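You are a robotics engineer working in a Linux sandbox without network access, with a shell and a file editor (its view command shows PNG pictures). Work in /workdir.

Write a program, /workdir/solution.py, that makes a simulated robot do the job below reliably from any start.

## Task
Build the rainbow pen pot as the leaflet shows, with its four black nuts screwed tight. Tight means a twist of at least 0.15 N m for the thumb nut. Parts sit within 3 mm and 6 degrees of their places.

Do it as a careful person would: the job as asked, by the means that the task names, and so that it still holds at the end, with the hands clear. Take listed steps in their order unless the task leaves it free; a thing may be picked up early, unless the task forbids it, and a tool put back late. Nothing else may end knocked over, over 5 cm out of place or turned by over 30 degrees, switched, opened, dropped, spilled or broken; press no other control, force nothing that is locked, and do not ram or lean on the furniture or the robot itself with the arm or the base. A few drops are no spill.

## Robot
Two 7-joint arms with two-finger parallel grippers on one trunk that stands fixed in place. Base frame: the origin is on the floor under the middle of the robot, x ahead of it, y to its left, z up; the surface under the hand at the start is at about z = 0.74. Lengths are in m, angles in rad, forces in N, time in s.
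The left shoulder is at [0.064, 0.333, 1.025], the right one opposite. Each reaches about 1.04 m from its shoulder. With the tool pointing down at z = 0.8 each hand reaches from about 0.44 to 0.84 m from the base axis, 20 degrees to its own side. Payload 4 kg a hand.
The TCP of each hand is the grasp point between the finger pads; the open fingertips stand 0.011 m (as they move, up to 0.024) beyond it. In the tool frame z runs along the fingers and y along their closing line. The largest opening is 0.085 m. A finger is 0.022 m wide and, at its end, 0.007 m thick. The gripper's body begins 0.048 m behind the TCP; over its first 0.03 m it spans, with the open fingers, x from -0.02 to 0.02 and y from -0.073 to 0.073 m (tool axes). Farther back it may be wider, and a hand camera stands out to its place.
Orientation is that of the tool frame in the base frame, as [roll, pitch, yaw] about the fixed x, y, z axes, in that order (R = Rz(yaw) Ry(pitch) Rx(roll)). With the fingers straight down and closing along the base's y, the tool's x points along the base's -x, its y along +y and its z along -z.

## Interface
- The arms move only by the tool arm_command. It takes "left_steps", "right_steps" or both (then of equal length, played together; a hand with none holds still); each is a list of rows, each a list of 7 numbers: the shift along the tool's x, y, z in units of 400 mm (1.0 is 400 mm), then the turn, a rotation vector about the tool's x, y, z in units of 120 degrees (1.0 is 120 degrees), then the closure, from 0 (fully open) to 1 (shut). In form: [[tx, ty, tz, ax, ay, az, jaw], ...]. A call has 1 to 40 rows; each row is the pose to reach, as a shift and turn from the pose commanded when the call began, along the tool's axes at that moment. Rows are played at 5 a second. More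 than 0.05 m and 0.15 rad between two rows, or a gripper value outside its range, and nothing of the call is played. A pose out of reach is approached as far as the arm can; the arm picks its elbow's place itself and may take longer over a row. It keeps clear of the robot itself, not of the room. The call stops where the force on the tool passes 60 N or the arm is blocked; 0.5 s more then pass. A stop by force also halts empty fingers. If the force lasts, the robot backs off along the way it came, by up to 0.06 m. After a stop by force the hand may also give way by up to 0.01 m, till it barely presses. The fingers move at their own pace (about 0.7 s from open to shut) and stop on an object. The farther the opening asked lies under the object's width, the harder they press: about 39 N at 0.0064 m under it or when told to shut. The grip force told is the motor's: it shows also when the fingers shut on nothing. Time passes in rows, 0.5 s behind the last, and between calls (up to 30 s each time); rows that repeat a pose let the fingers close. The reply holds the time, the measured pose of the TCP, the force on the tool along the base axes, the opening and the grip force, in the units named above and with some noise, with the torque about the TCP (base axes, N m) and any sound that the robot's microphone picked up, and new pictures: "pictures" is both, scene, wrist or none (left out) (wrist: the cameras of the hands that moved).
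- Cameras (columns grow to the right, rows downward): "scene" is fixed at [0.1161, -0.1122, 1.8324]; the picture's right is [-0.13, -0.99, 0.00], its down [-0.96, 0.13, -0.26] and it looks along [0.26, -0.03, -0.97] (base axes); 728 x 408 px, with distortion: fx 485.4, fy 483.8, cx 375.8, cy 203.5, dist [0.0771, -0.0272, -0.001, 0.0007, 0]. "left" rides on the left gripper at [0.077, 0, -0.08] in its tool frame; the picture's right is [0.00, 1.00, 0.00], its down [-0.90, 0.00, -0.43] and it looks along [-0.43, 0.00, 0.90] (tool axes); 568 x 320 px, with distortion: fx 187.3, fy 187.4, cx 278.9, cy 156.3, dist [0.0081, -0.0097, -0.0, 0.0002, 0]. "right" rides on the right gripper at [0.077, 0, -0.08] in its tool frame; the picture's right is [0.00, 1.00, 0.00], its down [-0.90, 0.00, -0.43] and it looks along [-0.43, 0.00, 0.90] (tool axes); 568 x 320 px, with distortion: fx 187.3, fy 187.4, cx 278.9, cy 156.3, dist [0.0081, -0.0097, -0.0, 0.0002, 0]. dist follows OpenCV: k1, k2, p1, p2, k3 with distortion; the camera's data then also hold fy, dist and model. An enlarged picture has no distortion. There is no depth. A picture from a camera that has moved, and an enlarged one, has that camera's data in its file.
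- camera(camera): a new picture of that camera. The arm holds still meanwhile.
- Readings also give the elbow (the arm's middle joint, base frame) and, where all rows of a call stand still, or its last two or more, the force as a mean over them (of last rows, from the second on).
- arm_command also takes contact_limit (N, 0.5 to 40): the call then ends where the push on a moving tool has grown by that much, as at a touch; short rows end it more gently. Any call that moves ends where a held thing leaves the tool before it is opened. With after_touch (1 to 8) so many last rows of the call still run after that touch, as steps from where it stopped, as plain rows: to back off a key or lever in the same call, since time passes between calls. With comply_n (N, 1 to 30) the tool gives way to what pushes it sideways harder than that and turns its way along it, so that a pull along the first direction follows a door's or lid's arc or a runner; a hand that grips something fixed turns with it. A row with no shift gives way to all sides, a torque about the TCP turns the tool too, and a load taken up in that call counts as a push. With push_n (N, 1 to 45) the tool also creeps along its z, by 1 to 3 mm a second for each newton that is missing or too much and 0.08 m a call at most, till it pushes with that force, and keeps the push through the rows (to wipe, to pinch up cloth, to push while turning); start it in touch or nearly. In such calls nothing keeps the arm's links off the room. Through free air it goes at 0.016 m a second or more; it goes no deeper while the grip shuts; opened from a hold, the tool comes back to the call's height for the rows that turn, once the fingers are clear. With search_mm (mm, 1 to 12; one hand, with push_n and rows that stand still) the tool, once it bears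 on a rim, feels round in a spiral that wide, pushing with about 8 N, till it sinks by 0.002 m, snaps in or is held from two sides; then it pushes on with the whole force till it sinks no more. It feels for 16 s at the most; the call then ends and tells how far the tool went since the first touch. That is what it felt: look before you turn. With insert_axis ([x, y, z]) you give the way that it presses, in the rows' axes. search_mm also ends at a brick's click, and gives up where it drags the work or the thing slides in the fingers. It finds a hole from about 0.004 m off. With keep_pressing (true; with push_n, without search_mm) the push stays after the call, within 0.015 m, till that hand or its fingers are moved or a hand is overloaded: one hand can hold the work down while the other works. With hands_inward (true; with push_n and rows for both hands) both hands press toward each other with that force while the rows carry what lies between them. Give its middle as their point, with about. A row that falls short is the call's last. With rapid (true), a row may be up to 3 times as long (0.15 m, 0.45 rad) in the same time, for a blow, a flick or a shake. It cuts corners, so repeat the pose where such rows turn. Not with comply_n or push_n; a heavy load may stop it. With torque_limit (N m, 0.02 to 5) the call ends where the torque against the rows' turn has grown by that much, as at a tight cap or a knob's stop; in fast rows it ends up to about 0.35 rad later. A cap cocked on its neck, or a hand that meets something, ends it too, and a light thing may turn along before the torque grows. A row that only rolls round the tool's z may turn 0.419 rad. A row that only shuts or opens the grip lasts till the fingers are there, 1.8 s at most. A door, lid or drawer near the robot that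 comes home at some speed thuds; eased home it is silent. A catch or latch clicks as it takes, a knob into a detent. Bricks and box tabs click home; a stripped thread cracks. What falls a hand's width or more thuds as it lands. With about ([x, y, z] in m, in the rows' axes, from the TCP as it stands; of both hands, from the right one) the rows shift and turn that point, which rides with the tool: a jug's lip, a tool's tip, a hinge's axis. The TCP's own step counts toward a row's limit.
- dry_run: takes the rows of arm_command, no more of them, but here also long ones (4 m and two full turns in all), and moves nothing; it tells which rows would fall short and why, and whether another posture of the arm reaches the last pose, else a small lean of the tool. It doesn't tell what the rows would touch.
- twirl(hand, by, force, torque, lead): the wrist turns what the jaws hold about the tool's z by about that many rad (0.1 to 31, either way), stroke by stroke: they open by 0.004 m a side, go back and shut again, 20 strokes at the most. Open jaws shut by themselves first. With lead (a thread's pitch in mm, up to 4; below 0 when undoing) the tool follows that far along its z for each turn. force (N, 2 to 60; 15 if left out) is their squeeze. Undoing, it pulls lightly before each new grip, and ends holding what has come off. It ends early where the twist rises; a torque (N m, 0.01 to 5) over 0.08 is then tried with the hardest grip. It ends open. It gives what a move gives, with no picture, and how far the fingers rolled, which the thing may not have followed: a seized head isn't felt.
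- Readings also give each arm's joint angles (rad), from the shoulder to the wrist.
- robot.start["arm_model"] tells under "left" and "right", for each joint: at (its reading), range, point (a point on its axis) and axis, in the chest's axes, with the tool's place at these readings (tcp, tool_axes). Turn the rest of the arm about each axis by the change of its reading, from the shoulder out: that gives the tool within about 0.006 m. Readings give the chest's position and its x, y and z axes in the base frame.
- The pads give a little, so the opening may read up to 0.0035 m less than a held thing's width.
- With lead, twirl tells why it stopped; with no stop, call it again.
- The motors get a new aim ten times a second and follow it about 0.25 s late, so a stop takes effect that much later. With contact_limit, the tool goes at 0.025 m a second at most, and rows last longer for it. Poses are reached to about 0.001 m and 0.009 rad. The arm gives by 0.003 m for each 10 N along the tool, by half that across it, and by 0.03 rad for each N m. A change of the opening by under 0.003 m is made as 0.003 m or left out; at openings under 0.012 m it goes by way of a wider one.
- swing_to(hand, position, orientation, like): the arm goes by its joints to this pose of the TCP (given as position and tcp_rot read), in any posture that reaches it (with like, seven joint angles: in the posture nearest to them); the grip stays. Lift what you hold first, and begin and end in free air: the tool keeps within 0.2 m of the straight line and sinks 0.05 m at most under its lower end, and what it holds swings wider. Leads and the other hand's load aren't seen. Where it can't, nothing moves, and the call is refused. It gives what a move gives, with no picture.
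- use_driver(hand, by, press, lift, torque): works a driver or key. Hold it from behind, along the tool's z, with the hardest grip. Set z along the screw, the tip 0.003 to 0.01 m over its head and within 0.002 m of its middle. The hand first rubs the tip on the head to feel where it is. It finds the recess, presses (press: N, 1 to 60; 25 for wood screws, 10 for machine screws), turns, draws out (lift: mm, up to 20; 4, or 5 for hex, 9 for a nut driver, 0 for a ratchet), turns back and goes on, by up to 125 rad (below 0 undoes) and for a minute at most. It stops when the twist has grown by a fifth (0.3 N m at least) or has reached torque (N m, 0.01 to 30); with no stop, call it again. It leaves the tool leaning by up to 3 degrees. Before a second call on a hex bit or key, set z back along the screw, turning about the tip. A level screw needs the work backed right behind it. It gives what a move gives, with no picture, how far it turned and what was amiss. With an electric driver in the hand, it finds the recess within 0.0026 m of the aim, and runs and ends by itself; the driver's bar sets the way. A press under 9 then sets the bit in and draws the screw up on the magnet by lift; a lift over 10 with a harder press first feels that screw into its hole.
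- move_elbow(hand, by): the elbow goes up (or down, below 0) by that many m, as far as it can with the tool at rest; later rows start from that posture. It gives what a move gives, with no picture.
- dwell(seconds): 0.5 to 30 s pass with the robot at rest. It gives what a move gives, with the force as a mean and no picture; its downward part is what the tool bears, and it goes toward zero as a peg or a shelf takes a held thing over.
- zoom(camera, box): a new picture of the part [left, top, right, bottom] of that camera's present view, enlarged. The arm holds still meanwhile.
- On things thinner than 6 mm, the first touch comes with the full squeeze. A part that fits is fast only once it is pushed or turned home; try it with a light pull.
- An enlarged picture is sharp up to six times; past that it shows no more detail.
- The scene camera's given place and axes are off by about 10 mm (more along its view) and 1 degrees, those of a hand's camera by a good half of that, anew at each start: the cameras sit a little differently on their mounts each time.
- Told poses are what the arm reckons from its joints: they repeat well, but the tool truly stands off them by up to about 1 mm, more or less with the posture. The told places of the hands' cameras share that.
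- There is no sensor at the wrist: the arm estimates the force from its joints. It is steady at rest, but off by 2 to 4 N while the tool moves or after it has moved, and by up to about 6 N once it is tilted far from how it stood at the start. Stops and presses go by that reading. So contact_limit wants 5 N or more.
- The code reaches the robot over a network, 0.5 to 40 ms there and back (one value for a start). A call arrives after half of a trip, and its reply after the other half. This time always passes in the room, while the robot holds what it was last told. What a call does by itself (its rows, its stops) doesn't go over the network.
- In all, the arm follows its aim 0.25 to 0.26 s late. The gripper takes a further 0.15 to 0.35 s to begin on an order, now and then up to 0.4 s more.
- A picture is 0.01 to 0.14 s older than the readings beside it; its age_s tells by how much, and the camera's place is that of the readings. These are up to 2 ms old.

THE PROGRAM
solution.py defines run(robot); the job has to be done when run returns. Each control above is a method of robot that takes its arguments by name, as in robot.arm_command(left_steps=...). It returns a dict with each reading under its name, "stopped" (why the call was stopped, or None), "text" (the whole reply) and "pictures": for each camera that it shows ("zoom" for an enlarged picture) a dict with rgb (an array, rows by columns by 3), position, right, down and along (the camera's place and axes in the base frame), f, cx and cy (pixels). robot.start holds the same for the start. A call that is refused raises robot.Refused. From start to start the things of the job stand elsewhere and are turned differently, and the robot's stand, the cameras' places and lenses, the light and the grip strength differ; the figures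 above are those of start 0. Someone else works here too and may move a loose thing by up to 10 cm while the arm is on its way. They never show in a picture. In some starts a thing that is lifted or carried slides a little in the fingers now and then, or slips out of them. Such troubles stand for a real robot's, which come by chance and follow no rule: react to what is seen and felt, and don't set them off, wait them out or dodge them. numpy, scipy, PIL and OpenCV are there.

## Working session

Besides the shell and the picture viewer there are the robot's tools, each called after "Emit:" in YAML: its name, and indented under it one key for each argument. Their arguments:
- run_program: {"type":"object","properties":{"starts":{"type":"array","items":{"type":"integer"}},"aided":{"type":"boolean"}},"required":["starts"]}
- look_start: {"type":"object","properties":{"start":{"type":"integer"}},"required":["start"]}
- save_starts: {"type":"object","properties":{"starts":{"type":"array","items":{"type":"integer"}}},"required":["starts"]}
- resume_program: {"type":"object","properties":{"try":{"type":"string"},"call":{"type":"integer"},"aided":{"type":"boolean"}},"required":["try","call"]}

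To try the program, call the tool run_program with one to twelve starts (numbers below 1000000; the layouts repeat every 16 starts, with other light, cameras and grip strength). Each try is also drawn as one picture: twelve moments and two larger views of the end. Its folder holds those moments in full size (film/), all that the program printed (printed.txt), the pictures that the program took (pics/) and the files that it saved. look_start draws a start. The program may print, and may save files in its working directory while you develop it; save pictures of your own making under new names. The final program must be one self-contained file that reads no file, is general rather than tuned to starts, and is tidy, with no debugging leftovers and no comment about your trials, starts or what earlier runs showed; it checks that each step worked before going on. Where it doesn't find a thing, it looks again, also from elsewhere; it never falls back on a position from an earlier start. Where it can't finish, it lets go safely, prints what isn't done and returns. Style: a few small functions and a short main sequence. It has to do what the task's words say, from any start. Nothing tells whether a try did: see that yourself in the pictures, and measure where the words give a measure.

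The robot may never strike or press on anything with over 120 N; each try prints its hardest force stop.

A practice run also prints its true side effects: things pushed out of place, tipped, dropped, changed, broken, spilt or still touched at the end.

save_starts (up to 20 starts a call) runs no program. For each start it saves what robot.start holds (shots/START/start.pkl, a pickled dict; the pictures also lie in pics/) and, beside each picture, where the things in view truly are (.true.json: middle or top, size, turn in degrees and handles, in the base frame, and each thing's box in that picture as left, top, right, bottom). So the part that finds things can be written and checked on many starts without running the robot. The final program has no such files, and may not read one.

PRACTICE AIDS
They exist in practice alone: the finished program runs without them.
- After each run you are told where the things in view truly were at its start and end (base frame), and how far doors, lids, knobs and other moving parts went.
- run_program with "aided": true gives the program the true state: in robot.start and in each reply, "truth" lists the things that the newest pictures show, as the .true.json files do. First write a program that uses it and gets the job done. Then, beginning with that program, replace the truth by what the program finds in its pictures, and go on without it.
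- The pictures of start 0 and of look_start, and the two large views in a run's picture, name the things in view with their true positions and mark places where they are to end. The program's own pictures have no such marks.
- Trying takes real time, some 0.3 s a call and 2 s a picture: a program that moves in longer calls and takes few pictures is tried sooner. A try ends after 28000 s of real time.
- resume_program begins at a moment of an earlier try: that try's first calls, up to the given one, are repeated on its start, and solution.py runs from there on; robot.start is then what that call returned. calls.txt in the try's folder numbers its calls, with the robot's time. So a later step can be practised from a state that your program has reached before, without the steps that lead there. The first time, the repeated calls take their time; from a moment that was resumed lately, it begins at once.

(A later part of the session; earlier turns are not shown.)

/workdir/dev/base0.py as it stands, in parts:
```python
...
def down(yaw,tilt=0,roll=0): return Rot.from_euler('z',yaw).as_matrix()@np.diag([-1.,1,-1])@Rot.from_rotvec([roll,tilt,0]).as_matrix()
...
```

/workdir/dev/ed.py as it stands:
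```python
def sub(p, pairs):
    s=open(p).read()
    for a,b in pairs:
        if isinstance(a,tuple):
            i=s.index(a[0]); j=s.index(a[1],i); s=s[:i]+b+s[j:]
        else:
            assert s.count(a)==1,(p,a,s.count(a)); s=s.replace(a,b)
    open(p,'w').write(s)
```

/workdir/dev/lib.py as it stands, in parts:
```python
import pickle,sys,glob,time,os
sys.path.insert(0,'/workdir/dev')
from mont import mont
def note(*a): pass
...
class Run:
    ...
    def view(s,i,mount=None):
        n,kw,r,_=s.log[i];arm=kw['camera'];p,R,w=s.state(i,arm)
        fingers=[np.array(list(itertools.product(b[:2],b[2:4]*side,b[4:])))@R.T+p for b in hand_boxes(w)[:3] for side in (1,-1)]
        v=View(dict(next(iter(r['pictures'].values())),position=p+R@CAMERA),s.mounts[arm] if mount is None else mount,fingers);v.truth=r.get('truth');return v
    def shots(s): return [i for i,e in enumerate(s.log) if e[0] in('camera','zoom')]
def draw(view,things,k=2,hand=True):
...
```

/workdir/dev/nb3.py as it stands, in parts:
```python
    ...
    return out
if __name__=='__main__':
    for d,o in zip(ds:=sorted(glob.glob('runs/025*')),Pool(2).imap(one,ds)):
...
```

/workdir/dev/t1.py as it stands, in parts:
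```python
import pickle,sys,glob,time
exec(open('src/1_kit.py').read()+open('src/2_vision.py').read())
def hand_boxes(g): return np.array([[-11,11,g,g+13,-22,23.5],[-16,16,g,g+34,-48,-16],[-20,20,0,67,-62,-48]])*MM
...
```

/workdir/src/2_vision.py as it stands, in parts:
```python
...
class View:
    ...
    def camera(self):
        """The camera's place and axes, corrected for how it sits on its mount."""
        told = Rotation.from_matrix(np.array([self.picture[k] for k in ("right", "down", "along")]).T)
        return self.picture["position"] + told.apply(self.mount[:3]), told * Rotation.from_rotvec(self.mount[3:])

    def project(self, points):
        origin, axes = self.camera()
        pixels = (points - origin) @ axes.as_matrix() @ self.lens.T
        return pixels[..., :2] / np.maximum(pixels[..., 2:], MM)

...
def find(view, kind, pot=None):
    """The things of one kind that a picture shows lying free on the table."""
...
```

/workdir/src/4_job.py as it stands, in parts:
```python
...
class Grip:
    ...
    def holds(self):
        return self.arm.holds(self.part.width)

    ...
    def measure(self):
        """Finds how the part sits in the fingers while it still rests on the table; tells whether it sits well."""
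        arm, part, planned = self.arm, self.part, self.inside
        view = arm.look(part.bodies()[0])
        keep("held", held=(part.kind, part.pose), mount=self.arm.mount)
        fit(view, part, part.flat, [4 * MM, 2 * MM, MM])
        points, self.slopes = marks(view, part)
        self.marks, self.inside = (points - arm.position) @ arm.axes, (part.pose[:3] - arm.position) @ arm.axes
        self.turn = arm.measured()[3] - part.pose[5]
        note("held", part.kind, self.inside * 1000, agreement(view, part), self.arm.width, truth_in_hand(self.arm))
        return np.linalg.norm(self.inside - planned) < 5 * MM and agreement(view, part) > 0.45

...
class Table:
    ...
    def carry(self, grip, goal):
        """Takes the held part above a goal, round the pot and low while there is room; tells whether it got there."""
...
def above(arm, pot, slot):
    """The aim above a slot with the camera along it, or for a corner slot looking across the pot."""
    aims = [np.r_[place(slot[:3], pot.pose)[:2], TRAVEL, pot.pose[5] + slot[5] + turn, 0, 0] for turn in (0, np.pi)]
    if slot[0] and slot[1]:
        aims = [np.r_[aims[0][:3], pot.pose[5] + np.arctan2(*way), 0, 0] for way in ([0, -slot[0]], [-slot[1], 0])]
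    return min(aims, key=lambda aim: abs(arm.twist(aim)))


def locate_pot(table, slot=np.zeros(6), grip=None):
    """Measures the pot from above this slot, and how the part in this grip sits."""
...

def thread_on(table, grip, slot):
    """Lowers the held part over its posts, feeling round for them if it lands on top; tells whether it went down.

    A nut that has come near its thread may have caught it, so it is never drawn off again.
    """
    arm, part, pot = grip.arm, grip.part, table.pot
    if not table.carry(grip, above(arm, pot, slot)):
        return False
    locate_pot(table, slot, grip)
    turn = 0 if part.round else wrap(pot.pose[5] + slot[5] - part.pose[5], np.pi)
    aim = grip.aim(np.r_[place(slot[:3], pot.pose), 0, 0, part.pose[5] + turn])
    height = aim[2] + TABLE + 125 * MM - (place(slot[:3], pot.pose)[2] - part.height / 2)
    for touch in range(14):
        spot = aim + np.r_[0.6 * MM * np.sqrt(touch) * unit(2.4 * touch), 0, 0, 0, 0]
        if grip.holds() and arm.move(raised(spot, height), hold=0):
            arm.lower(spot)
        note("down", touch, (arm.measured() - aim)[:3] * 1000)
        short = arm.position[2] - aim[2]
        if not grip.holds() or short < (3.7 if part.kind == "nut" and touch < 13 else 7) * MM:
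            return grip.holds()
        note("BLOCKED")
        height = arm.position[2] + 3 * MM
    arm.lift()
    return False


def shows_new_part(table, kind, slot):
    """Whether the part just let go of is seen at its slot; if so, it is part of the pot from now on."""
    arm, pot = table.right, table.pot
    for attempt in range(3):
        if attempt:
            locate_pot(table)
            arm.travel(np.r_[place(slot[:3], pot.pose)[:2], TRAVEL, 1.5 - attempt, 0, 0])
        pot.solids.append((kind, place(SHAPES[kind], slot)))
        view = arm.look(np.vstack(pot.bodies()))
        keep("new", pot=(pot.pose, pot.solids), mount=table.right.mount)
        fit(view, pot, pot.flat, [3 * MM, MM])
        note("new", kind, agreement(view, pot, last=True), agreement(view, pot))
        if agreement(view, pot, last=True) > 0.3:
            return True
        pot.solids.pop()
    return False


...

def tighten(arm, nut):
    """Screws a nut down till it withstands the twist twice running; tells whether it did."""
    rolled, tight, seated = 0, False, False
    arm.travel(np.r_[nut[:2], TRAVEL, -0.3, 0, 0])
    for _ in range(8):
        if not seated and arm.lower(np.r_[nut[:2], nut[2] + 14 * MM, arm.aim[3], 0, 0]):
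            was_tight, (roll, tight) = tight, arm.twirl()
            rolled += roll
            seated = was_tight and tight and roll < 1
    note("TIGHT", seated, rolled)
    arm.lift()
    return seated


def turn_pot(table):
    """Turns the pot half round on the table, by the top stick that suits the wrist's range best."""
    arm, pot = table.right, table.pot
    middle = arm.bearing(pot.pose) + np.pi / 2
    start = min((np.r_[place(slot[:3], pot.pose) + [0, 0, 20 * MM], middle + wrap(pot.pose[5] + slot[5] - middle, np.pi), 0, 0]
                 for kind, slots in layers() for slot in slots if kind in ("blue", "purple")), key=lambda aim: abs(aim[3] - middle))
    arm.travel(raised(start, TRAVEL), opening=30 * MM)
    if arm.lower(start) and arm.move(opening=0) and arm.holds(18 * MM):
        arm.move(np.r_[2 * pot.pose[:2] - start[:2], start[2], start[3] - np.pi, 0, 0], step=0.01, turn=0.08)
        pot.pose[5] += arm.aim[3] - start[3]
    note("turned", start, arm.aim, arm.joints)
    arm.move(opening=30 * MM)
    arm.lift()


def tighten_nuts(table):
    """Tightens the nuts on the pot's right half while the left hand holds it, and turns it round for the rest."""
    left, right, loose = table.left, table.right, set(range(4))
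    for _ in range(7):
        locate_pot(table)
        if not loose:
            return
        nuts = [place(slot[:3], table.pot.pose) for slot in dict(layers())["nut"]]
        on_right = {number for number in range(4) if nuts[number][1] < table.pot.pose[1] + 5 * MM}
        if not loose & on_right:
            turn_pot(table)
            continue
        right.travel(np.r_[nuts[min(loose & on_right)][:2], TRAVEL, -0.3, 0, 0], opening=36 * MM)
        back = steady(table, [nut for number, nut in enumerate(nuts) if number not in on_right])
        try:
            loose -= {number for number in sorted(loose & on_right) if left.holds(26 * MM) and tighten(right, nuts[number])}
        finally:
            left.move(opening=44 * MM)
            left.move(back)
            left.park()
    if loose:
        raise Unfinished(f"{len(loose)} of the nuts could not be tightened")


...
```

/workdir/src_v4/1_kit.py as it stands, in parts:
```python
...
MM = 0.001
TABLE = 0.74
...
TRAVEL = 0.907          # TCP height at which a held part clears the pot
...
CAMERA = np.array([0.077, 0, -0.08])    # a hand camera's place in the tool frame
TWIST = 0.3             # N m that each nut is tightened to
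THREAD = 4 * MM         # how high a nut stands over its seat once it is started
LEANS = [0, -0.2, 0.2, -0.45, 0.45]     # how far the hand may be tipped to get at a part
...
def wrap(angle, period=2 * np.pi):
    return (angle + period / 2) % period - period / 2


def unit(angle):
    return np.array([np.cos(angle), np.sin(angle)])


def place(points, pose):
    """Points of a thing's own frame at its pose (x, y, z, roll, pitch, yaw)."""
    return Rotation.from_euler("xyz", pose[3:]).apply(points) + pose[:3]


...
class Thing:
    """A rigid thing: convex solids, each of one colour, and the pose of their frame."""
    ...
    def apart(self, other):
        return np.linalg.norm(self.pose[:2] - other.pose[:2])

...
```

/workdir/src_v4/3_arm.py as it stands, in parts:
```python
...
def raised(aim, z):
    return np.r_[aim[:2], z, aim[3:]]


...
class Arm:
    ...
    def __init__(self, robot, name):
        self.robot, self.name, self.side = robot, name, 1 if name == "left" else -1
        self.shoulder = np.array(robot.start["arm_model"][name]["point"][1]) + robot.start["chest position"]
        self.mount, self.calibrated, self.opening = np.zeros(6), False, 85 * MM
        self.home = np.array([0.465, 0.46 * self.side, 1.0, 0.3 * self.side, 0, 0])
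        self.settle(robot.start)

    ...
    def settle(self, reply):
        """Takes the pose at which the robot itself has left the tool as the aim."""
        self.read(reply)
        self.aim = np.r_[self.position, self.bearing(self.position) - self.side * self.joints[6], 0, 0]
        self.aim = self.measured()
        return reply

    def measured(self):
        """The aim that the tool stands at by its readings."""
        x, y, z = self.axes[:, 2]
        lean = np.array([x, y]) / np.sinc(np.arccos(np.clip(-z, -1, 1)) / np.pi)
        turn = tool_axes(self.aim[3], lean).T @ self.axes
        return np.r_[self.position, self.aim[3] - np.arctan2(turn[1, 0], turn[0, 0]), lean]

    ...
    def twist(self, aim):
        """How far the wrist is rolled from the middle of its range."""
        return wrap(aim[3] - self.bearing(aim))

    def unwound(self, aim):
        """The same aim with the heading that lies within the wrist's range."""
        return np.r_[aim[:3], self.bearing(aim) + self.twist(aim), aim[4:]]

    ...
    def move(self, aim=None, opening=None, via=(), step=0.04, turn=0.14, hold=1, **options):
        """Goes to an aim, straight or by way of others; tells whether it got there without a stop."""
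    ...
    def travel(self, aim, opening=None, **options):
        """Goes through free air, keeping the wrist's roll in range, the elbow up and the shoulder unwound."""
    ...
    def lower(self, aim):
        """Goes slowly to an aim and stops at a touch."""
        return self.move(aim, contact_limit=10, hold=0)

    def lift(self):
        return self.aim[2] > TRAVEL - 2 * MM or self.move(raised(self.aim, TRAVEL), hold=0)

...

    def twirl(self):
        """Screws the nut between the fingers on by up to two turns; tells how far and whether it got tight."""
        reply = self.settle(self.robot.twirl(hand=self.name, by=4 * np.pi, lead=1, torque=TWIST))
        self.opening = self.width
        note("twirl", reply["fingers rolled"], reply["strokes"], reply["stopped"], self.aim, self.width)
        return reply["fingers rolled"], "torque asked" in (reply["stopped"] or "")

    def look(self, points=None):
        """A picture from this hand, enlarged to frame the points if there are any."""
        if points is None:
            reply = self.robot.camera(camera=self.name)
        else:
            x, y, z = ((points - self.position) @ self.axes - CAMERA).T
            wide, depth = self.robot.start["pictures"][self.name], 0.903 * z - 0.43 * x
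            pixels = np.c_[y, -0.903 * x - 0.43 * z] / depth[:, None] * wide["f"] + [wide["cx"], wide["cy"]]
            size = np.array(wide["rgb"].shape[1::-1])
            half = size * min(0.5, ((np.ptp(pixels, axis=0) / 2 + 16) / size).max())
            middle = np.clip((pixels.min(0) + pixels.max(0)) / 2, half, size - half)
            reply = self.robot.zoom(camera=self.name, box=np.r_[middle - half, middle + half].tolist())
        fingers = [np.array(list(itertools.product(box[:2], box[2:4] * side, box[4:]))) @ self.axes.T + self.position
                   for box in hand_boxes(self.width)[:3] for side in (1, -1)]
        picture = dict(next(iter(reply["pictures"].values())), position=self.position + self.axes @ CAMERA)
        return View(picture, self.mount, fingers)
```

```bash
cd /workdir
python3 - <<'E'
import sys; sys.path.insert(0,'dev')
from ed import sub
sub('src/1_kit.py',[('''TWIST = 0.3             # N m that each nut is tightened to
''','''TWISTS = (0.3, 0.25, 0.2)   # N m: each nut gets the highest of these that the grip can pass on
''')])
sub('src/3_arm.py',[(('''    def twirl(self):''','''    def look('''),'''    def twirl(self, by=4 * np.pi, twist=min(TWISTS)):
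        """Screws the nut between the fingers on by up to this angle; tells whether it withstood the twist."""
        reply = self.settle(self.robot.twirl(hand=self.name, by=by, lead=1, torque=twist))
        self.opening = self.width
        note("twirl", twist, reply["fingers rolled"], reply["strokes"], reply["stopped"], self.aim, self.width)
        return "torque asked" in (reply["stopped"] or "")

'''),
('''self.mount, self.calibrated, self.opening = np.zeros(6), False, 85 * MM''','''self.mount, self.calibrated, self.parallax, self.opening = np.zeros(6), False, [0], 85 * MM''')])
sub('src/4_job.py',[
('''        """Finds how the part sits in the fingers while it still rests on the table; tells whether it sits well."""
        arm, part, planned = self.arm, self.part, self.inside
''','''        """Finds how the part sits in the fingers while it still rests on the table; tells whether it sits well.

        The camera puts near and far things at slightly different places; the sticks tell by how much.
        """
        arm, part, planned, from_afar = self.arm, self.part, self.inside, self.part.pose[:3].copy()
'''),
('''        self.turn = arm.measured()[3] - part.pose[5]
''','''        if not part.round:
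            arm.parallax.append((part.pose[:3] - from_afar) @ arm.axes[:, 0])
        self.inside[0] -= np.median(arm.parallax)
        self.turn = arm.measured()[3] - part.pose[5]
'''),
(('''def thread_on(''','''def shows_new_part'''),'''def thread_on(table, grip, slot):
    """Lowers the held part over its posts, feeling round for them if it lands on top; tells whether it went down."""
    arm, part, pot = grip.arm, grip.part, table.pot
    if not table.carry(grip, above(arm, pot, slot)):
        return False
    locate_pot(table, slot, grip)
    turn = 0 if part.round else wrap(pot.pose[5] + slot[5] - part.pose[5], np.pi)
    aim = grip.aim(np.r_[place(slot[:3], pot.pose), 0, 0, part.pose[5] + turn])
    height = aim[2] + TABLE + 125 * MM - (place(slot[:3], pot.pose)[2] - part.height / 2)
    for touch in range(7 if part.kind == "nut" else 14):
        spot = aim + np.r_[0.8 * MM * np.sqrt(touch) * unit(aim[3] + 0.7 + 2.4 * touch), 0, 0, 0, 0]
        if grip.holds() and arm.move(raised(spot, height), hold=0):
            arm.lower(spot)
        note("down", touch, (arm.measured() - aim)[:3] * 1000)
        if not grip.holds() or arm.position[2] - aim[2] < (3 if part.kind == "nut" else 7) * MM:
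            return grip.holds()
        note("BLOCKED")
        height = arm.position[2] + 3 * MM
    if part.kind == "nut":
        arm.move(arm.aim + [0, 0, 0, 1, 0, 0])      # a turn backward frees it, should it have caught the thread
    arm.lift()
    return False


'''),
(('''def tighten(arm, nut):''','''def turn_pot'''),'''def tighten(arm, nut, helper):
    """Screws a nut down and firms it with a short stroke; tells whether it withstood both.

    The jaws close across the line to the helping hand, so that the pot cannot roll the nut out of them.
    """
    heading = wrap(np.arctan2(*(nut - helper.position)[1::-1]) + 0.8, np.pi) - 0.5
    aim = np.r_[nut[:2], nut[2] + 14 * MM, heading, 0, 0]
    arm.travel(raised(aim, TRAVEL), opening=36 * MM)

    def withstands(*stroke):
        return arm.width > 30 * MM and arm.lower(arm.unwound(aim)) and arm.twirl(*stroke)

    tight = any(withstands() for _ in range(5)) and any(withstands(0.6, twist) for twist in TWISTS)
    note("TIGHT", tight)
    arm.lift()
    return tight


'''),
('''        right.travel(np.r_[nuts[min(loose & on_right)][:2], TRAVEL, -0.3, 0, 0], opening=36 * MM)
''','''        right.travel(np.r_[nuts[min(loose & on_right)][:2], TRAVEL, -0.3, 0, 0])
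'''),
('''            loose -= {number for number in sorted(loose & on_right) if left.holds(26 * MM) and tighten(right, nuts[number])}
''','''            loose -= set(itertools.takewhile(lambda number: left.holds(26 * MM) and tighten(right, nuts[number], left),
                                             sorted(loose & on_right)))
'''),
])
E
cat > dev/ng.py <<'E'
import sys; sys.path.insert(0,'/workdir/dev')
from lib import *
from multiprocessing import Pool
def one(d):
    r=Run(d[5:]);out=[];last=-1
    for n,(t,i,k) in enumerate([x for x in r.kept if x[0]=='survey']):
        idx=[j for j in r.shots() if last<j<=i and 'sweep' in r.log[j][3]];last=i
        pk=[k for t,j,k in r.kept if t in('pot','new') and j<i];pot=None
        if pk: pot=Thing('wood',0,0,0);pot.pose=pk[-1]['pot'][0].copy();pot.solids=pk[-1]['pot'][1]
        gs=[]
        for v in [r.view(j) for j in idx]:
            for th in find(v,'nut',pot):
                g=next((g for g in gs if g[0][1].apart(th)<8*MM),None)
                if g is None: gs.append(g:=[])
                g.append((v,th))
        gs=[g for g in gs if np.ptp([v.camera()[0] for v,_ in g],axis=0).max()>.12]
        for g in gs:
            sc=[t.score for _,t in g]
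            if max(sc)<0.8 and not any(h is not g and len(h)>=len(g) and h[0][1].apart(g[0][1])<17*MM for h in gs):
                v,t=max(g,key=lambda s:s[1].score);u=(v.project(t.pose[:3])*3).astype(int)
                im=cv2.copyMakeBorder(draw(v,[t],3),80,80,80,80,0)[u[1]:u[1]+160,u[0]:u[0]+160].copy()
                cv2.putText(im,'%s n%d %.2f'%(d[-3:],len(g),np.mean(sc)),(2,150),0,.5,(0,0,255),1);out.append(im)
    return out
if __name__=='__main__':
    ims=sum(Pool(2).map(one,sorted(sum((glob.glob(f'runs/{b}*') for b in sys.argv[1:]),[]))),[]);print(len(ims))
    ims=ims[:54];ims+= [ims[0]*0]*(-len(ims)%9)
    cv2.imwrite('v/z.png',np.vstack([np.hstack(ims[i:i+9]) for i in range(0,len(ims),9)]))
E
time python3 dev/ng.py 023 024 025
```

```text
57
real	2m22.251s
user	4m16.391s
sys	0m3.467s
```

View /workdir/v/z.png

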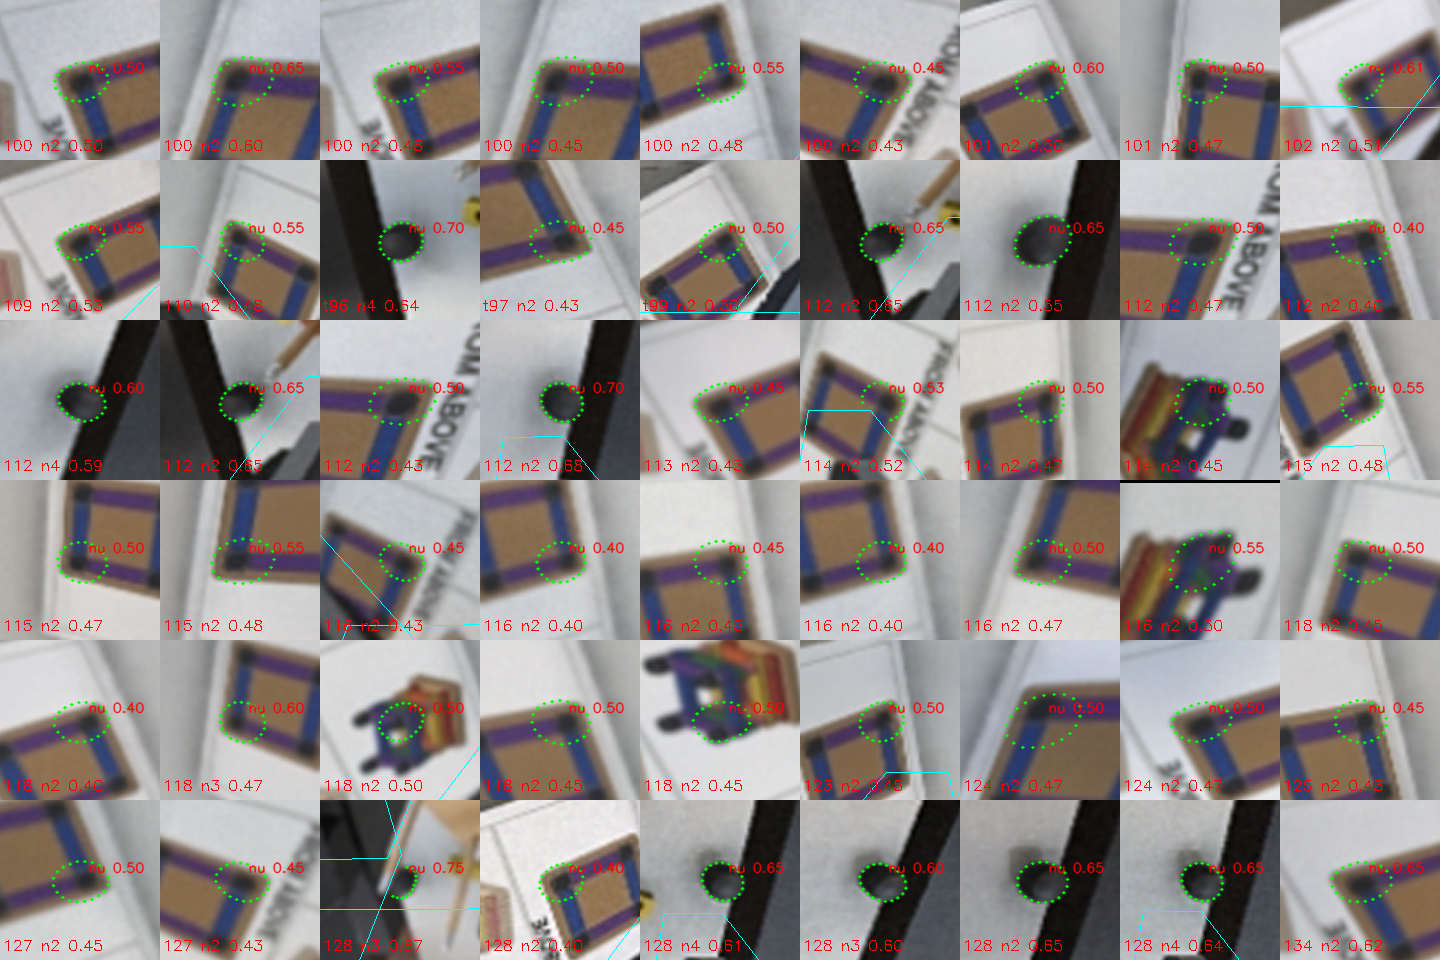

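```bash
cd /workdir && cat src/1_kit.py src/2_vision.py
```

```text
"""Builds the rainbow pen pot.

The right hand threads every part onto the posts. The left hand fetches what lies out of the
right one's reach and holds the pot while the nuts are tightened.
"""
import itertools

import cv2
import numpy as np
from scipy.ndimage import gaussian_filter1d, map_coordinates
from scipy.optimize import least_squares
from scipy.spatial import Delaunay, cKDTree
from scipy.spatial.transform import Rotation

MM = 0.001
TABLE = 0.74
LOW = 0.802             # TCP height at which a held part clears the loose ones
TRAVEL = 0.907          # TCP height at which a held part clears the pot
FINGERTIP = 23.5 * MM   # how far the nearly shut fingers reach past the TCP
CAMERA = np.array([0.077, 0, -0.08])    # a hand camera's place in the tool frame
TWISTS = (0.3, 0.25, 0.2)   # N m: each nut gets the highest of these that the grip can pass on
THREAD = 4 * MM         # how high a nut stands over its seat once it is started
LEANS = [0, -0.2, 0.2, -0.45, 0.45]     # how far the hand may be tipped to get at a part
POST = 43 * MM          # the posts stand at (+-POST, +-POST) on the base

# The leaflet's layers from the bottom up: the kind of part and its places (x, y, yaw) on the base.
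ALONG = [(0, POST, 0), (0, -POST, 0)]
ACROSS = [(POST, 0, np.pi / 2), (-POST, 0, np.pi / 2)]
CORNERS = [(POST, POST, 0), (POST, -POST, 0), (-POST, -POST, 0), (-POST, POST, 0)]
LAYERS = [("red", ALONG), ("orange", ACROSS), ("yellow", ALONG), ("bead", CORNERS),
          ("green", ACROSS), ("blue", ALONG), ("purple", ACROSS), ("nut", CORNERS)]
HUES = {"bead": (-50, -9), "red": (-9, 10), "orange": (10, 26), "wood": (26, 40), "yellow": (40, 75),
        "green": (90, 170), "blue": (195, 243), "purple": (243, 295)}


class Unfinished(Exception):
    """The job cannot be carried further."""


def wrap(angle, period=2 * np.pi):
    return (angle + period / 2) % period - period / 2


def unit(angle):
    return np.array([np.cos(angle), np.sin(angle)])


def place(points, pose):
    """Points of a thing's own frame at its pose (x, y, z, roll, pitch, yaw)."""
    return Rotation.from_euler("xyz", pose[3:]).apply(points) + pose[:3]


def solid(length, width, height, corner, inset, taper):
    """Points round a centred, rounded block whose top and bottom are drawn in (sizes in mm)."""
    ways = unit((np.arange(24) + 0.5) * np.pi / 12).T
    centres = np.sign(ways) * [length / 2 - corner, width / 2 - corner]
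    rings = [(inset, -height / 2), (0, taper - height / 2), (0, height / 2 - taper), (inset, height / 2)]
    return MM * np.vstack([np.c_[centres + ways * (corner - i), np.full(24, z)] for i, z in rings])


SHAPES = {kind: solid(112, 18, 12, 3, 0.5, 0.5) for kind, _ in LAYERS}
SHAPES.update(bead=solid(21, 21, 16, 10.5, 1.2, 3), nut=solid(25.8, 25.8, 19.5, 12.9, 2.1, 5.4),
              wood=solid(128, 128, 18, 8, 0.5, 0.5))


class Thing:
    """A rigid thing: convex solids, each of one colour, and the pose of their frame."""

    def __init__(self, kind, x, y, yaw, tipped=False):
        self.kind, self.tipped, self.upright, self.missed = kind, tipped, not tipped, []
        self.size = np.ptp(SHAPES[kind], axis=0)
        self.round = kind in ("bead", "nut")
        self.flat = [0, 1] if self.round and not tipped else [0, 1, 5]      # the pose's entries that show on a level
        self.width, self.height = self.size[[2, 1] if tipped and not self.round else [1, 1 if tipped else 2]]
        tilt = np.pi / 2 * tipped * np.array([not self.round, self.round])
        self.pose = np.r_[x, y, TABLE + self.height / 2, tilt, yaw]
        self.solids = [(kind, SHAPES[kind])]
        if kind == "wood":
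            for x, y, _ in CORNERS:
                self.solids += [("wood", solid(8, 8, 86, 4, 0.7, 0.7) + [x, y, 52 * MM]),
                                ("steel", solid(6, 6, 13, 3, 0.7, 0.7) + [x, y, 101.5 * MM])]

    def kinds(self):
        return np.array([kind for kind, _ in self.solids])

    def bodies(self):
        return [place(points, self.pose) for _, points in self.solids]

    def rims(self):
        """Close-set points along the top edge of each solid."""
        tops = np.array([points[-24:] for points in self.bodies()])
        return np.linspace(tops, np.roll(tops, 1, 1), 2 if self.round else 16, endpoint=False).reshape(-1, 3)

    def apart(self, other):
        return np.linalg.norm(self.pose[:2] - other.pose[:2])

    def turn_to(self, seen):
        """The least turn that makes this thing lie as another sighting of it does."""
        return wrap(seen.pose[5] - self.pose[5], np.pi * (1 + (self.kind == "nut"))) * (5 in seen.flat)

    def moved(self, seen):
        return max(self.apart(seen), abs(self.turn_to(seen)) * self.size[0] / 2) > 6 * MM

    def update(self, seen):
        vars(self).update(vars(seen), missed=self.missed, pose=np.r_[seen.pose[:5], self.pose[5] + self.turn_to(seen)])


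# ---------------------------------------------------------------- seeing

class View:
    """A white-balanced, undistorted picture with its camera and a colour name for each pixel."""

    def __init__(self, picture, mount, hand):
        self.picture, self.mount, self.hand = picture, mount, hand
        self.lens = np.array([[picture["f"], 0, picture["cx"]],
                              [0, picture.get("fy", picture["f"]), picture["cy"]], [0, 0, 1]])
        rgb = cv2.undistort(picture["rgb"], self.lens, np.array(picture.get("dist", np.zeros(5)), float))
        pale = rgb.min(2) >= np.percentile(rgb.min(2), 72)
        self.rgb = (rgb / np.median(rgb[pale], axis=0)).astype(np.float32)
        hue, saturation, value = cv2.split(cv2.cvtColor(cv2.GaussianBlur(self.rgb, (0, 0), 0.6), cv2.COLOR_RGB2HSV))
        self.value, self.names = value, np.where(value < 0.45, "nut", "table").astype("U6")
        for kind, (low, high) in HUES.items():
            self.names[((hue - low) % 360 < high - low) & (saturation > 0.27) & (saturation * value > 0.09)] = kind
        bright = cv2.morphologyEx(np.uint8((self.names == "table") & (value > 0.6)), cv2.MORPH_OPEN, np.ones((5, 5)))
        patches = cv2.findContours(bright, cv2.RETR_EXTERNAL, cv2.CHAIN_APPROX_SIMPLE)[0]
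        largest = max(patches, key=cv2.contourArea, default=np.zeros((1, 2), np.int32))
        self.table = cv2.erode(cv2.fillConvexPoly(bright * 0, cv2.convexHull(largest), 1), np.ones((3, 3)))

    def camera(self):
        """The camera's place and axes, corrected for how it sits on its mount."""
        told = Rotation.from_matrix(np.array([self.picture[k] for k in ("right", "down", "along")]).T)
        return self.picture["position"] + told.apply(self.mount[:3]), told * Rotation.from_rotvec(self.mount[3:])

    def project(self, points):
        origin, axes = self.camera()
        pixels = (points - origin) @ axes.as_matrix() @ self.lens.T
        return pixels[..., :2] / np.maximum(pixels[..., 2:], MM)

    def rays(self, pixels):
        origin, axes = self.camera()
        return origin, axes.apply(np.c_[pixels, np.ones(len(pixels))] @ np.linalg.inv(self.lens).T)

    def cast(self, pixels, z):
        origin, rays = self.rays(pixels)
        return origin + rays * np.reshape((z - origin[2]) / np.minimum(rays[:, 2], -MM), (-1, 1))

    def sample(self, plane, pixels):
        column, row = np.clip(np.round(pixels), 0, np.array(plane.shape[::-1]) - 1).astype(int).T
        return plane[row, column].T

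    def name(self, pixels):
        return self.sample(self.names, pixels)

    def slopes(self):
        """Each pixel's edge direction, as a complex number of twice that angle and a size of up to 1."""
        down, right = np.gradient(cv2.GaussianBlur(np.sqrt(self.rgb), (0, 0), 1), axis=(0, 1))
        doubled = ((right + 1j * down) ** 2).sum(2)
        return doubled / (abs(doubled) + 2e-4)

    def scale(self, point):
        """Pixels per metre at a point."""
        origin, axes = self.camera()
        return self.lens[0, 0] / ((point - origin) @ axes.as_matrix()[:, 2])


def hull(view, points):
    """Indices of the points that make up a solid's silhouette, and all the points' pixels."""
    pixels = view.project(points)
    return cv2.convexHull(pixels.astype(np.float32), returnPoints=False)[:, 0], pixels


def cover(view, bodies):
    """A mask of the pixels that these bodies take up."""
    mask = np.zeros(view.names.shape, np.uint8)
    for corners, pixels in (hull(view, body) for body in bodies):
        cv2.fillConvexPoly(mask, np.int32(pixels[corners].round()), 1)
    return mask


def hidden(view, points, bodies, margin=2.0):
    """Which points lie outside the picture, or behind the fingers or one of the bodies."""
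    pixels = view.project(points)
    found = ((pixels < margin) | (pixels > np.array(view.names.shape[::-1]) - 1 - margin)).any(1)
    for body in bodies + view.hand:
        corners, seen = hull(view, body)
        sides = np.roll(seen[corners], -1, 0) - seen[corners]
        outward = sides[:, ::-1] * [1, -1] / np.hypot(*sides.T)[:, None]
        outside = (pixels @ outward.T - (seen[corners] * outward).sum(1)).max(1)
        found |= (outside < margin) & (points[:, 2] < body[:, 2].max() - 0.2 * MM)
    return found


def outline(view, thing, others=()):
    """The visible silhouettes of a thing's solids: points in its frame, outward normals, solid numbers."""
    bodies, samples = thing.bodies(), []
    for number, (_, points) in enumerate(thing.solids):
        corners, pixels = hull(view, bodies[number])
        corners = np.r_[corners, corners[0]]
        sides = np.diff(pixels[corners], axis=0)
        way = np.r_[0, np.cumsum(np.hypot(*sides.T))]
        stops = (np.arange(count := int(np.clip(way[-1] / 4, 20, 150))) + 0.5) * way[-1] / count
        spots = np.array([np.interp(stops, way, axis) for axis in points[corners].T]).T
        sides = sides[np.searchsorted(way, stops) - 1]
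        rest = bodies[:number] + bodies[number + 1:] + [body for other in others for body in other.bodies()]
        shown = ~hidden(view, place(spots, thing.pose), rest)
        normals = sides[:, ::-1] * [1, -1] / np.hypot(*sides.T)[:, None]
        samples.append((spots[shown], normals[shown], np.full(shown.sum(), number)))
    return [np.concatenate(column) for column in zip(*samples)]


def edges(view, pixels, normals, kinds, reach, beyond):
    """The strongest change within reach pixels along each normal that ends this colour, and how clear it is."""
    steps = np.arange(-reach - 3, reach + 3.1, 0.25)
    lines = pixels[:, None] + steps[:, None] * normals[:, None]
    colours = np.stack([map_coordinates(plane, [lines[..., 1], lines[..., 0]], order=1, mode="nearest")
                        for plane in cv2.split(view.rgb)], -1)
    tints = colours / (colours.sum(2, keepdims=True) + 0.1)
    change = (np.linalg.norm(gaussian_filter1d(colours, 3, axis=1, order=1), axis=2)
              * (np.linalg.norm(gaussian_filter1d(tints, 5, axis=1, order=1), axis=2) + 0.001)
              * np.where(view.name(lines + beyond * normals[:, None]) == kinds[:, None], 0.1, 1))[:, 12:-12]
    weights = (change / (change.max(1, keepdims=True) + 1e-12)) ** 8
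    weights *= abs(np.arange(change.shape[1]) - change.argmax(1)[:, None]) <= 4
    shift = weights @ steps[12:-12] / (weights.sum(1) + 1e-12)
    return pixels + shift[:, None] * normals, np.minimum(1, np.sqrt(change.max(1) / 1e-4))


def fit(view, thing, free, reaches, others=()):
    """Moves the free entries of a thing's pose till its silhouettes lie on the picture's edges.

    Blur may swell or shrink a silhouette evenly. Gives the mean distance that is left between the two.
    """
    for reach in reaches:
        points, normals, numbers = outline(view, thing, others)
        if len(points) < 10:
            return np.inf
        scale = view.scale(thing.pose[:3])
        reach = max(1.5, reach * scale)
        found, weights = edges(view, view.project(place(points, thing.pose)), normals, thing.kinds()[numbers],
                               reach, 1 + 2 * MM * scale)
        moves = np.diag([MM, MM, MM, 0.02, 0.02, 0.02])[free]

        def misfit(step):
            pixels = view.project(place(points, thing.pose + step[1:] @ moves))
            swell = 0.6 * MM * scale * np.tanh(step[0])
            return np.r_[(((pixels - found) * normals).sum(1) + swell) * weights, 0.5 * step[0], 0.05 * step[1:]]

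        best = least_squares(misfit, np.zeros(len(free) + 1), loss="cauchy", f_scale=max(0.6, reach / 6))
        thing.pose += best.x[1:] @ moves
    return abs(best.fun[:len(weights)]).sum() / (weights.sum() + 1e-9) / scale


def agreement(view, thing, others=(), last=False):
    """The share of the visible silhouettes (or of the last solid's) with their own colour inside only."""
    points, normals, numbers = outline(view, thing, others)
    pixels, kinds = view.project(place(points, thing.pose)), thing.kinds()[numbers]
    step = normals * max(1.3, 2.2 * MM * view.scale(thing.pose[:3]))
    sides = np.array([pixels - step, pixels + 1.5 * step])
    (inner, outer), (dark, light) = view.name(sides), view.sample(view.value, sides)
    black = np.isin(inner, ["nut", "table"]) & ((dark < 0.72 * light) | np.isin(outer, list(HUES)))
    good = np.where(kinds == "nut", black, (inner == kinds) & (outer != kinds))
    good = good[numbers == len(thing.solids) - 1 if last else kinds != "steel"]
    return good.mean() if len(good) >= 8 else 0


def posture(view, seen):
    """The part as it lies: upright, on its side or, for a nut that shows its hole, upside down.

    A nut on its side gets the yaw toward which its top points.
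    """
    x, y, yaw = seen.pose[[0, 1, 5]]
    choices = [Thing(seen.kind, x, y, yaw)] + [Thing(seen.kind, x, y, yaw + turn, tipped=True)
                                               for turn in np.arange(4 if seen.round else 1) * np.pi / 4]
    misfits = [fit(view, choice, choice.flat, [4 * MM, 2 * MM, 2 * MM]) for choice in choices]
    part = choices[np.argmin([misfit + 0.05 * MM * choice.tipped for misfit, choice in zip(misfits, choices)])]
    note("posture", part.kind, part.tipped, np.array(misfits) * 1000)
    if part.kind == "nut":
        shades = view.value[cv2.erode(cover(view, part.bodies()), np.ones((5, 5))) > 0]
        hole = len(shades) > 0 and np.percentile(shades, 0.5) < 0.5 * np.median(shades)
        part.upright &= not hole
        part.pose[5] += np.pi * (hole == (unit(part.pose[5]) @ (view.camera()[0] - part.pose[:3])[:2] > 0))
    return part


def marks(view, part):
    """Points on the edges that a picture shows on and round a part, at its top's height, and their directions."""
    slopes = view.slopes()
    rows, columns = np.nonzero(cv2.dilate(cover(view, part.bodies()), np.ones((5, 5))) * abs(slopes) > 0.5)
    points = view.cast(np.c_[columns, rows], part.pose[2] + part.height / 2)
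    chosen = np.flatnonzero(~hidden(view, points, []))[::5]
    return points[chosen], slopes[rows, columns][chosen]


def best_fit(view, choices):
    """Fits these guesses at a thing till one is plainly right; gives the best."""
    for number, choice in enumerate(choices):
        fit(view, choice, choice.flat, [5 * MM, 2 * MM])
        choice.score = agreement(view, choice) - 0.15 * choice.tipped
        if choice.score > 0.88:
            break
    return max(choices[:number + 1], key=lambda choice: choice.score)


def find(view, kind, pot=None):
    """The things of one kind that a picture shows lying free on the table."""
    mask = (view.names == kind) * view.table * (1 - cv2.dilate(cover(view, pot.bodies() if pot else []), np.ones((5, 5))))
    if kind == "wood":
        mask = cv2.morphologyEx(mask, cv2.MORPH_OPEN, np.ones((9, 9)))
    found = []
    for contour in cv2.findContours(mask, cv2.RETR_EXTERNAL, cv2.CHAIN_APPROX_NONE)[0]:
        thing = Thing(kind, 0, 0, 0)
        spots = view.cast(contour[:, 0], thing.pose[2])[:, :2]
        centre, sides, degrees = cv2.minAreaRect(spots.astype(np.float32))
        excess = np.sort(sides)[::-1] - thing.size[:2]
        if len(contour) < 10 or not (-14 * MM < excess).all() or (excess > 45 * MM).any() or np.hypot(*centre) > 1.1:
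            continue
        thing.pose[[0, 1, 5]] = *centre, np.radians(degrees + 90 * (sides[1] > sides[0]))
        if hidden(view, thing.bodies()[0], pot.bodies() if pot else []).mean() > 0.3:
            continue
        choices = [thing] + [Thing(kind, *centre + shift * excess[0] * unit(thing.pose[5]), thing.pose[5], tipped=not shift)
                             for shift in (-0.4, 0.4, 0) if not thing.round and kind != "wood"]
        thing = best_fit(view, choices)
        if thing.score > 0.35:
            found.append(thing)
    return found


def search(view, pot):
    """Moves the pot's pose to where, within 12 cm, the picture matches its colours best."""
    points, normals, numbers = (column[::3] for column in outline(view, pot))
    points = place(points, pot.pose)
    inner = view.cast(view.project(points) - normals * 4 * MM * view.scale(pot.pose[:3]), points[:, 2]) - pot.pose[:3]
    spots, best = pot.pose[:3] + np.mgrid[-0.12:0.12:0.005, -0.12:0.12:0.005, 0:1].reshape(3, -1).T, []
    for turn in np.arange(-1.5, 1.5, 0.1):
        names = view.name(view.project(Rotation.from_euler("z", turn).apply(inner) + spots[:, None]))
        scores = (names == pot.kinds()[numbers]).mean(1) - abs(turn) / 20
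        best.append((scores.max(), np.r_[spots[scores.argmax()], 0, 0, pot.pose[5] + turn]))
    pot.pose = max(best, key=lambda choice: choice[0])[1]


def sightings(views, radius, pot=None):
    """Groups of (view, thing) in which pictures from well apart show one thing at the same place."""
    groups = []
    for view, kind in itertools.product(views, SHAPES):
        for thing in find(view, kind, pot):
            group = next((g for g in groups if g[0][1].kind == kind and g[0][1].apart(thing) < radius), None)
            if group is None:
                groups.append(group := [])
            group.append((view, thing))
    return [group for group in groups if np.ptp([view.camera()[0] for view, _ in group], axis=0).max() > 0.12]


def distinct(groups):
    """The best sighting of each thing; a vague dark spot is not taken for a nut."""
    things = []
    for group in sorted(groups, key=len, reverse=True):
        thing = max(group, key=lambda seen: seen[1].score * seen[0].scale(seen[1].pose[:3]))[1]
        clear = thing.kind != "nut" or max(seen.score for _, seen in group) > 0.65
        if clear and not any(other.kind == thing.kind and other.apart(thing) < 17 * MM for other in things):
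            things.append(thing)
    return things


def calibrate(views, radius):
    """Sets the camera's mount so that all its pictures put each stick at the same place."""
    sticks = [[(view, view.project(thing.pose[None, :3])) for view, thing in group]
              for group in sightings(views, radius) if group[0][1].size[2] < 13 * MM]
    sizes = np.repeat([6 * MM, 0.01], 3)

    def scatter(offset):
        views[0].mount[:] = offset * sizes
        spots = [np.array([view.cast(pixel, TABLE + 6 * MM)[0, :2] for view, pixel in stick]) for stick in sticks]
        return np.concatenate([(spot - spot.mean(0)).ravel() / MM for spot in spots] + [0.5 * offset])

    scatter(least_squares(scatter, views[0].mount / sizes, loss="soft_l1").x)
    return len(sticks) >= 3


def tall_points(views):
    """Points on whatever stands high on the table, triangulated between successive pictures."""
    sift = cv2.SIFT_create(contrastThreshold=0.02)
    marks = [sift.detectAndCompute(np.uint8(np.clip(view.rgb.mean(2) * 200, 0, 255)), None) for view in views]
    points = [np.zeros((0, 3))]
    for i in range(len(views) - 1):
        pairs = [best for best, second in cv2.BFMatcher().knnMatch(marks[i][1], marks[i + 1][1], 2)
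                 if best.distance < 0.75 * second.distance]
        a, u = views[i].rays(np.reshape([marks[i][0][pair.queryIdx].pt for pair in pairs], (-1, 2)))
        b, v = views[i + 1].rays(np.reshape([marks[i + 1][0][pair.trainIdx].pt for pair in pairs], (-1, 2)))
        across = np.cross(u, v)
        size = np.linalg.norm(across, axis=1) + 1e-9
        depth = (np.cross(b - a, v) * across).sum(1) / size ** 2
        points.append((a + u * depth[:, None])[(abs(across @ (b - a)) / size < 3 * MM) & (depth > 0.1) & (depth < 0.7)])
    points = np.vstack(points)
    points = points[points[:, 2] > TABLE + 30 * MM]
    return points[cKDTree(points).query_ball_point(points, 50 * MM, return_length=True) >= 6]


def leaflet(points):
    """Close-set points on the sheet that leans through these, drawn out wide enough to take in all of it."""
    if len(points) < 6:
        return np.zeros((0, 3))
    middle = (points.min(0) + points.max(0)) / 2
    plane = least_squares(lambda plane: plane[0] + (points - middle)[:, 1:] @ plane[1:] - points[:, 0],
                          [np.median(points[:, 0]), 0, 0.5], loss="cauchy", f_scale=4 * MM).x
    sheet = np.mgrid[middle[1] - 0.28:middle[1] + 0.28:0.015, TABLE:TABLE + 0.28:0.015].reshape(2, -1).T
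    return np.c_[plane[0] + (sheet - middle[1:]) @ plane[1:], sheet]
```

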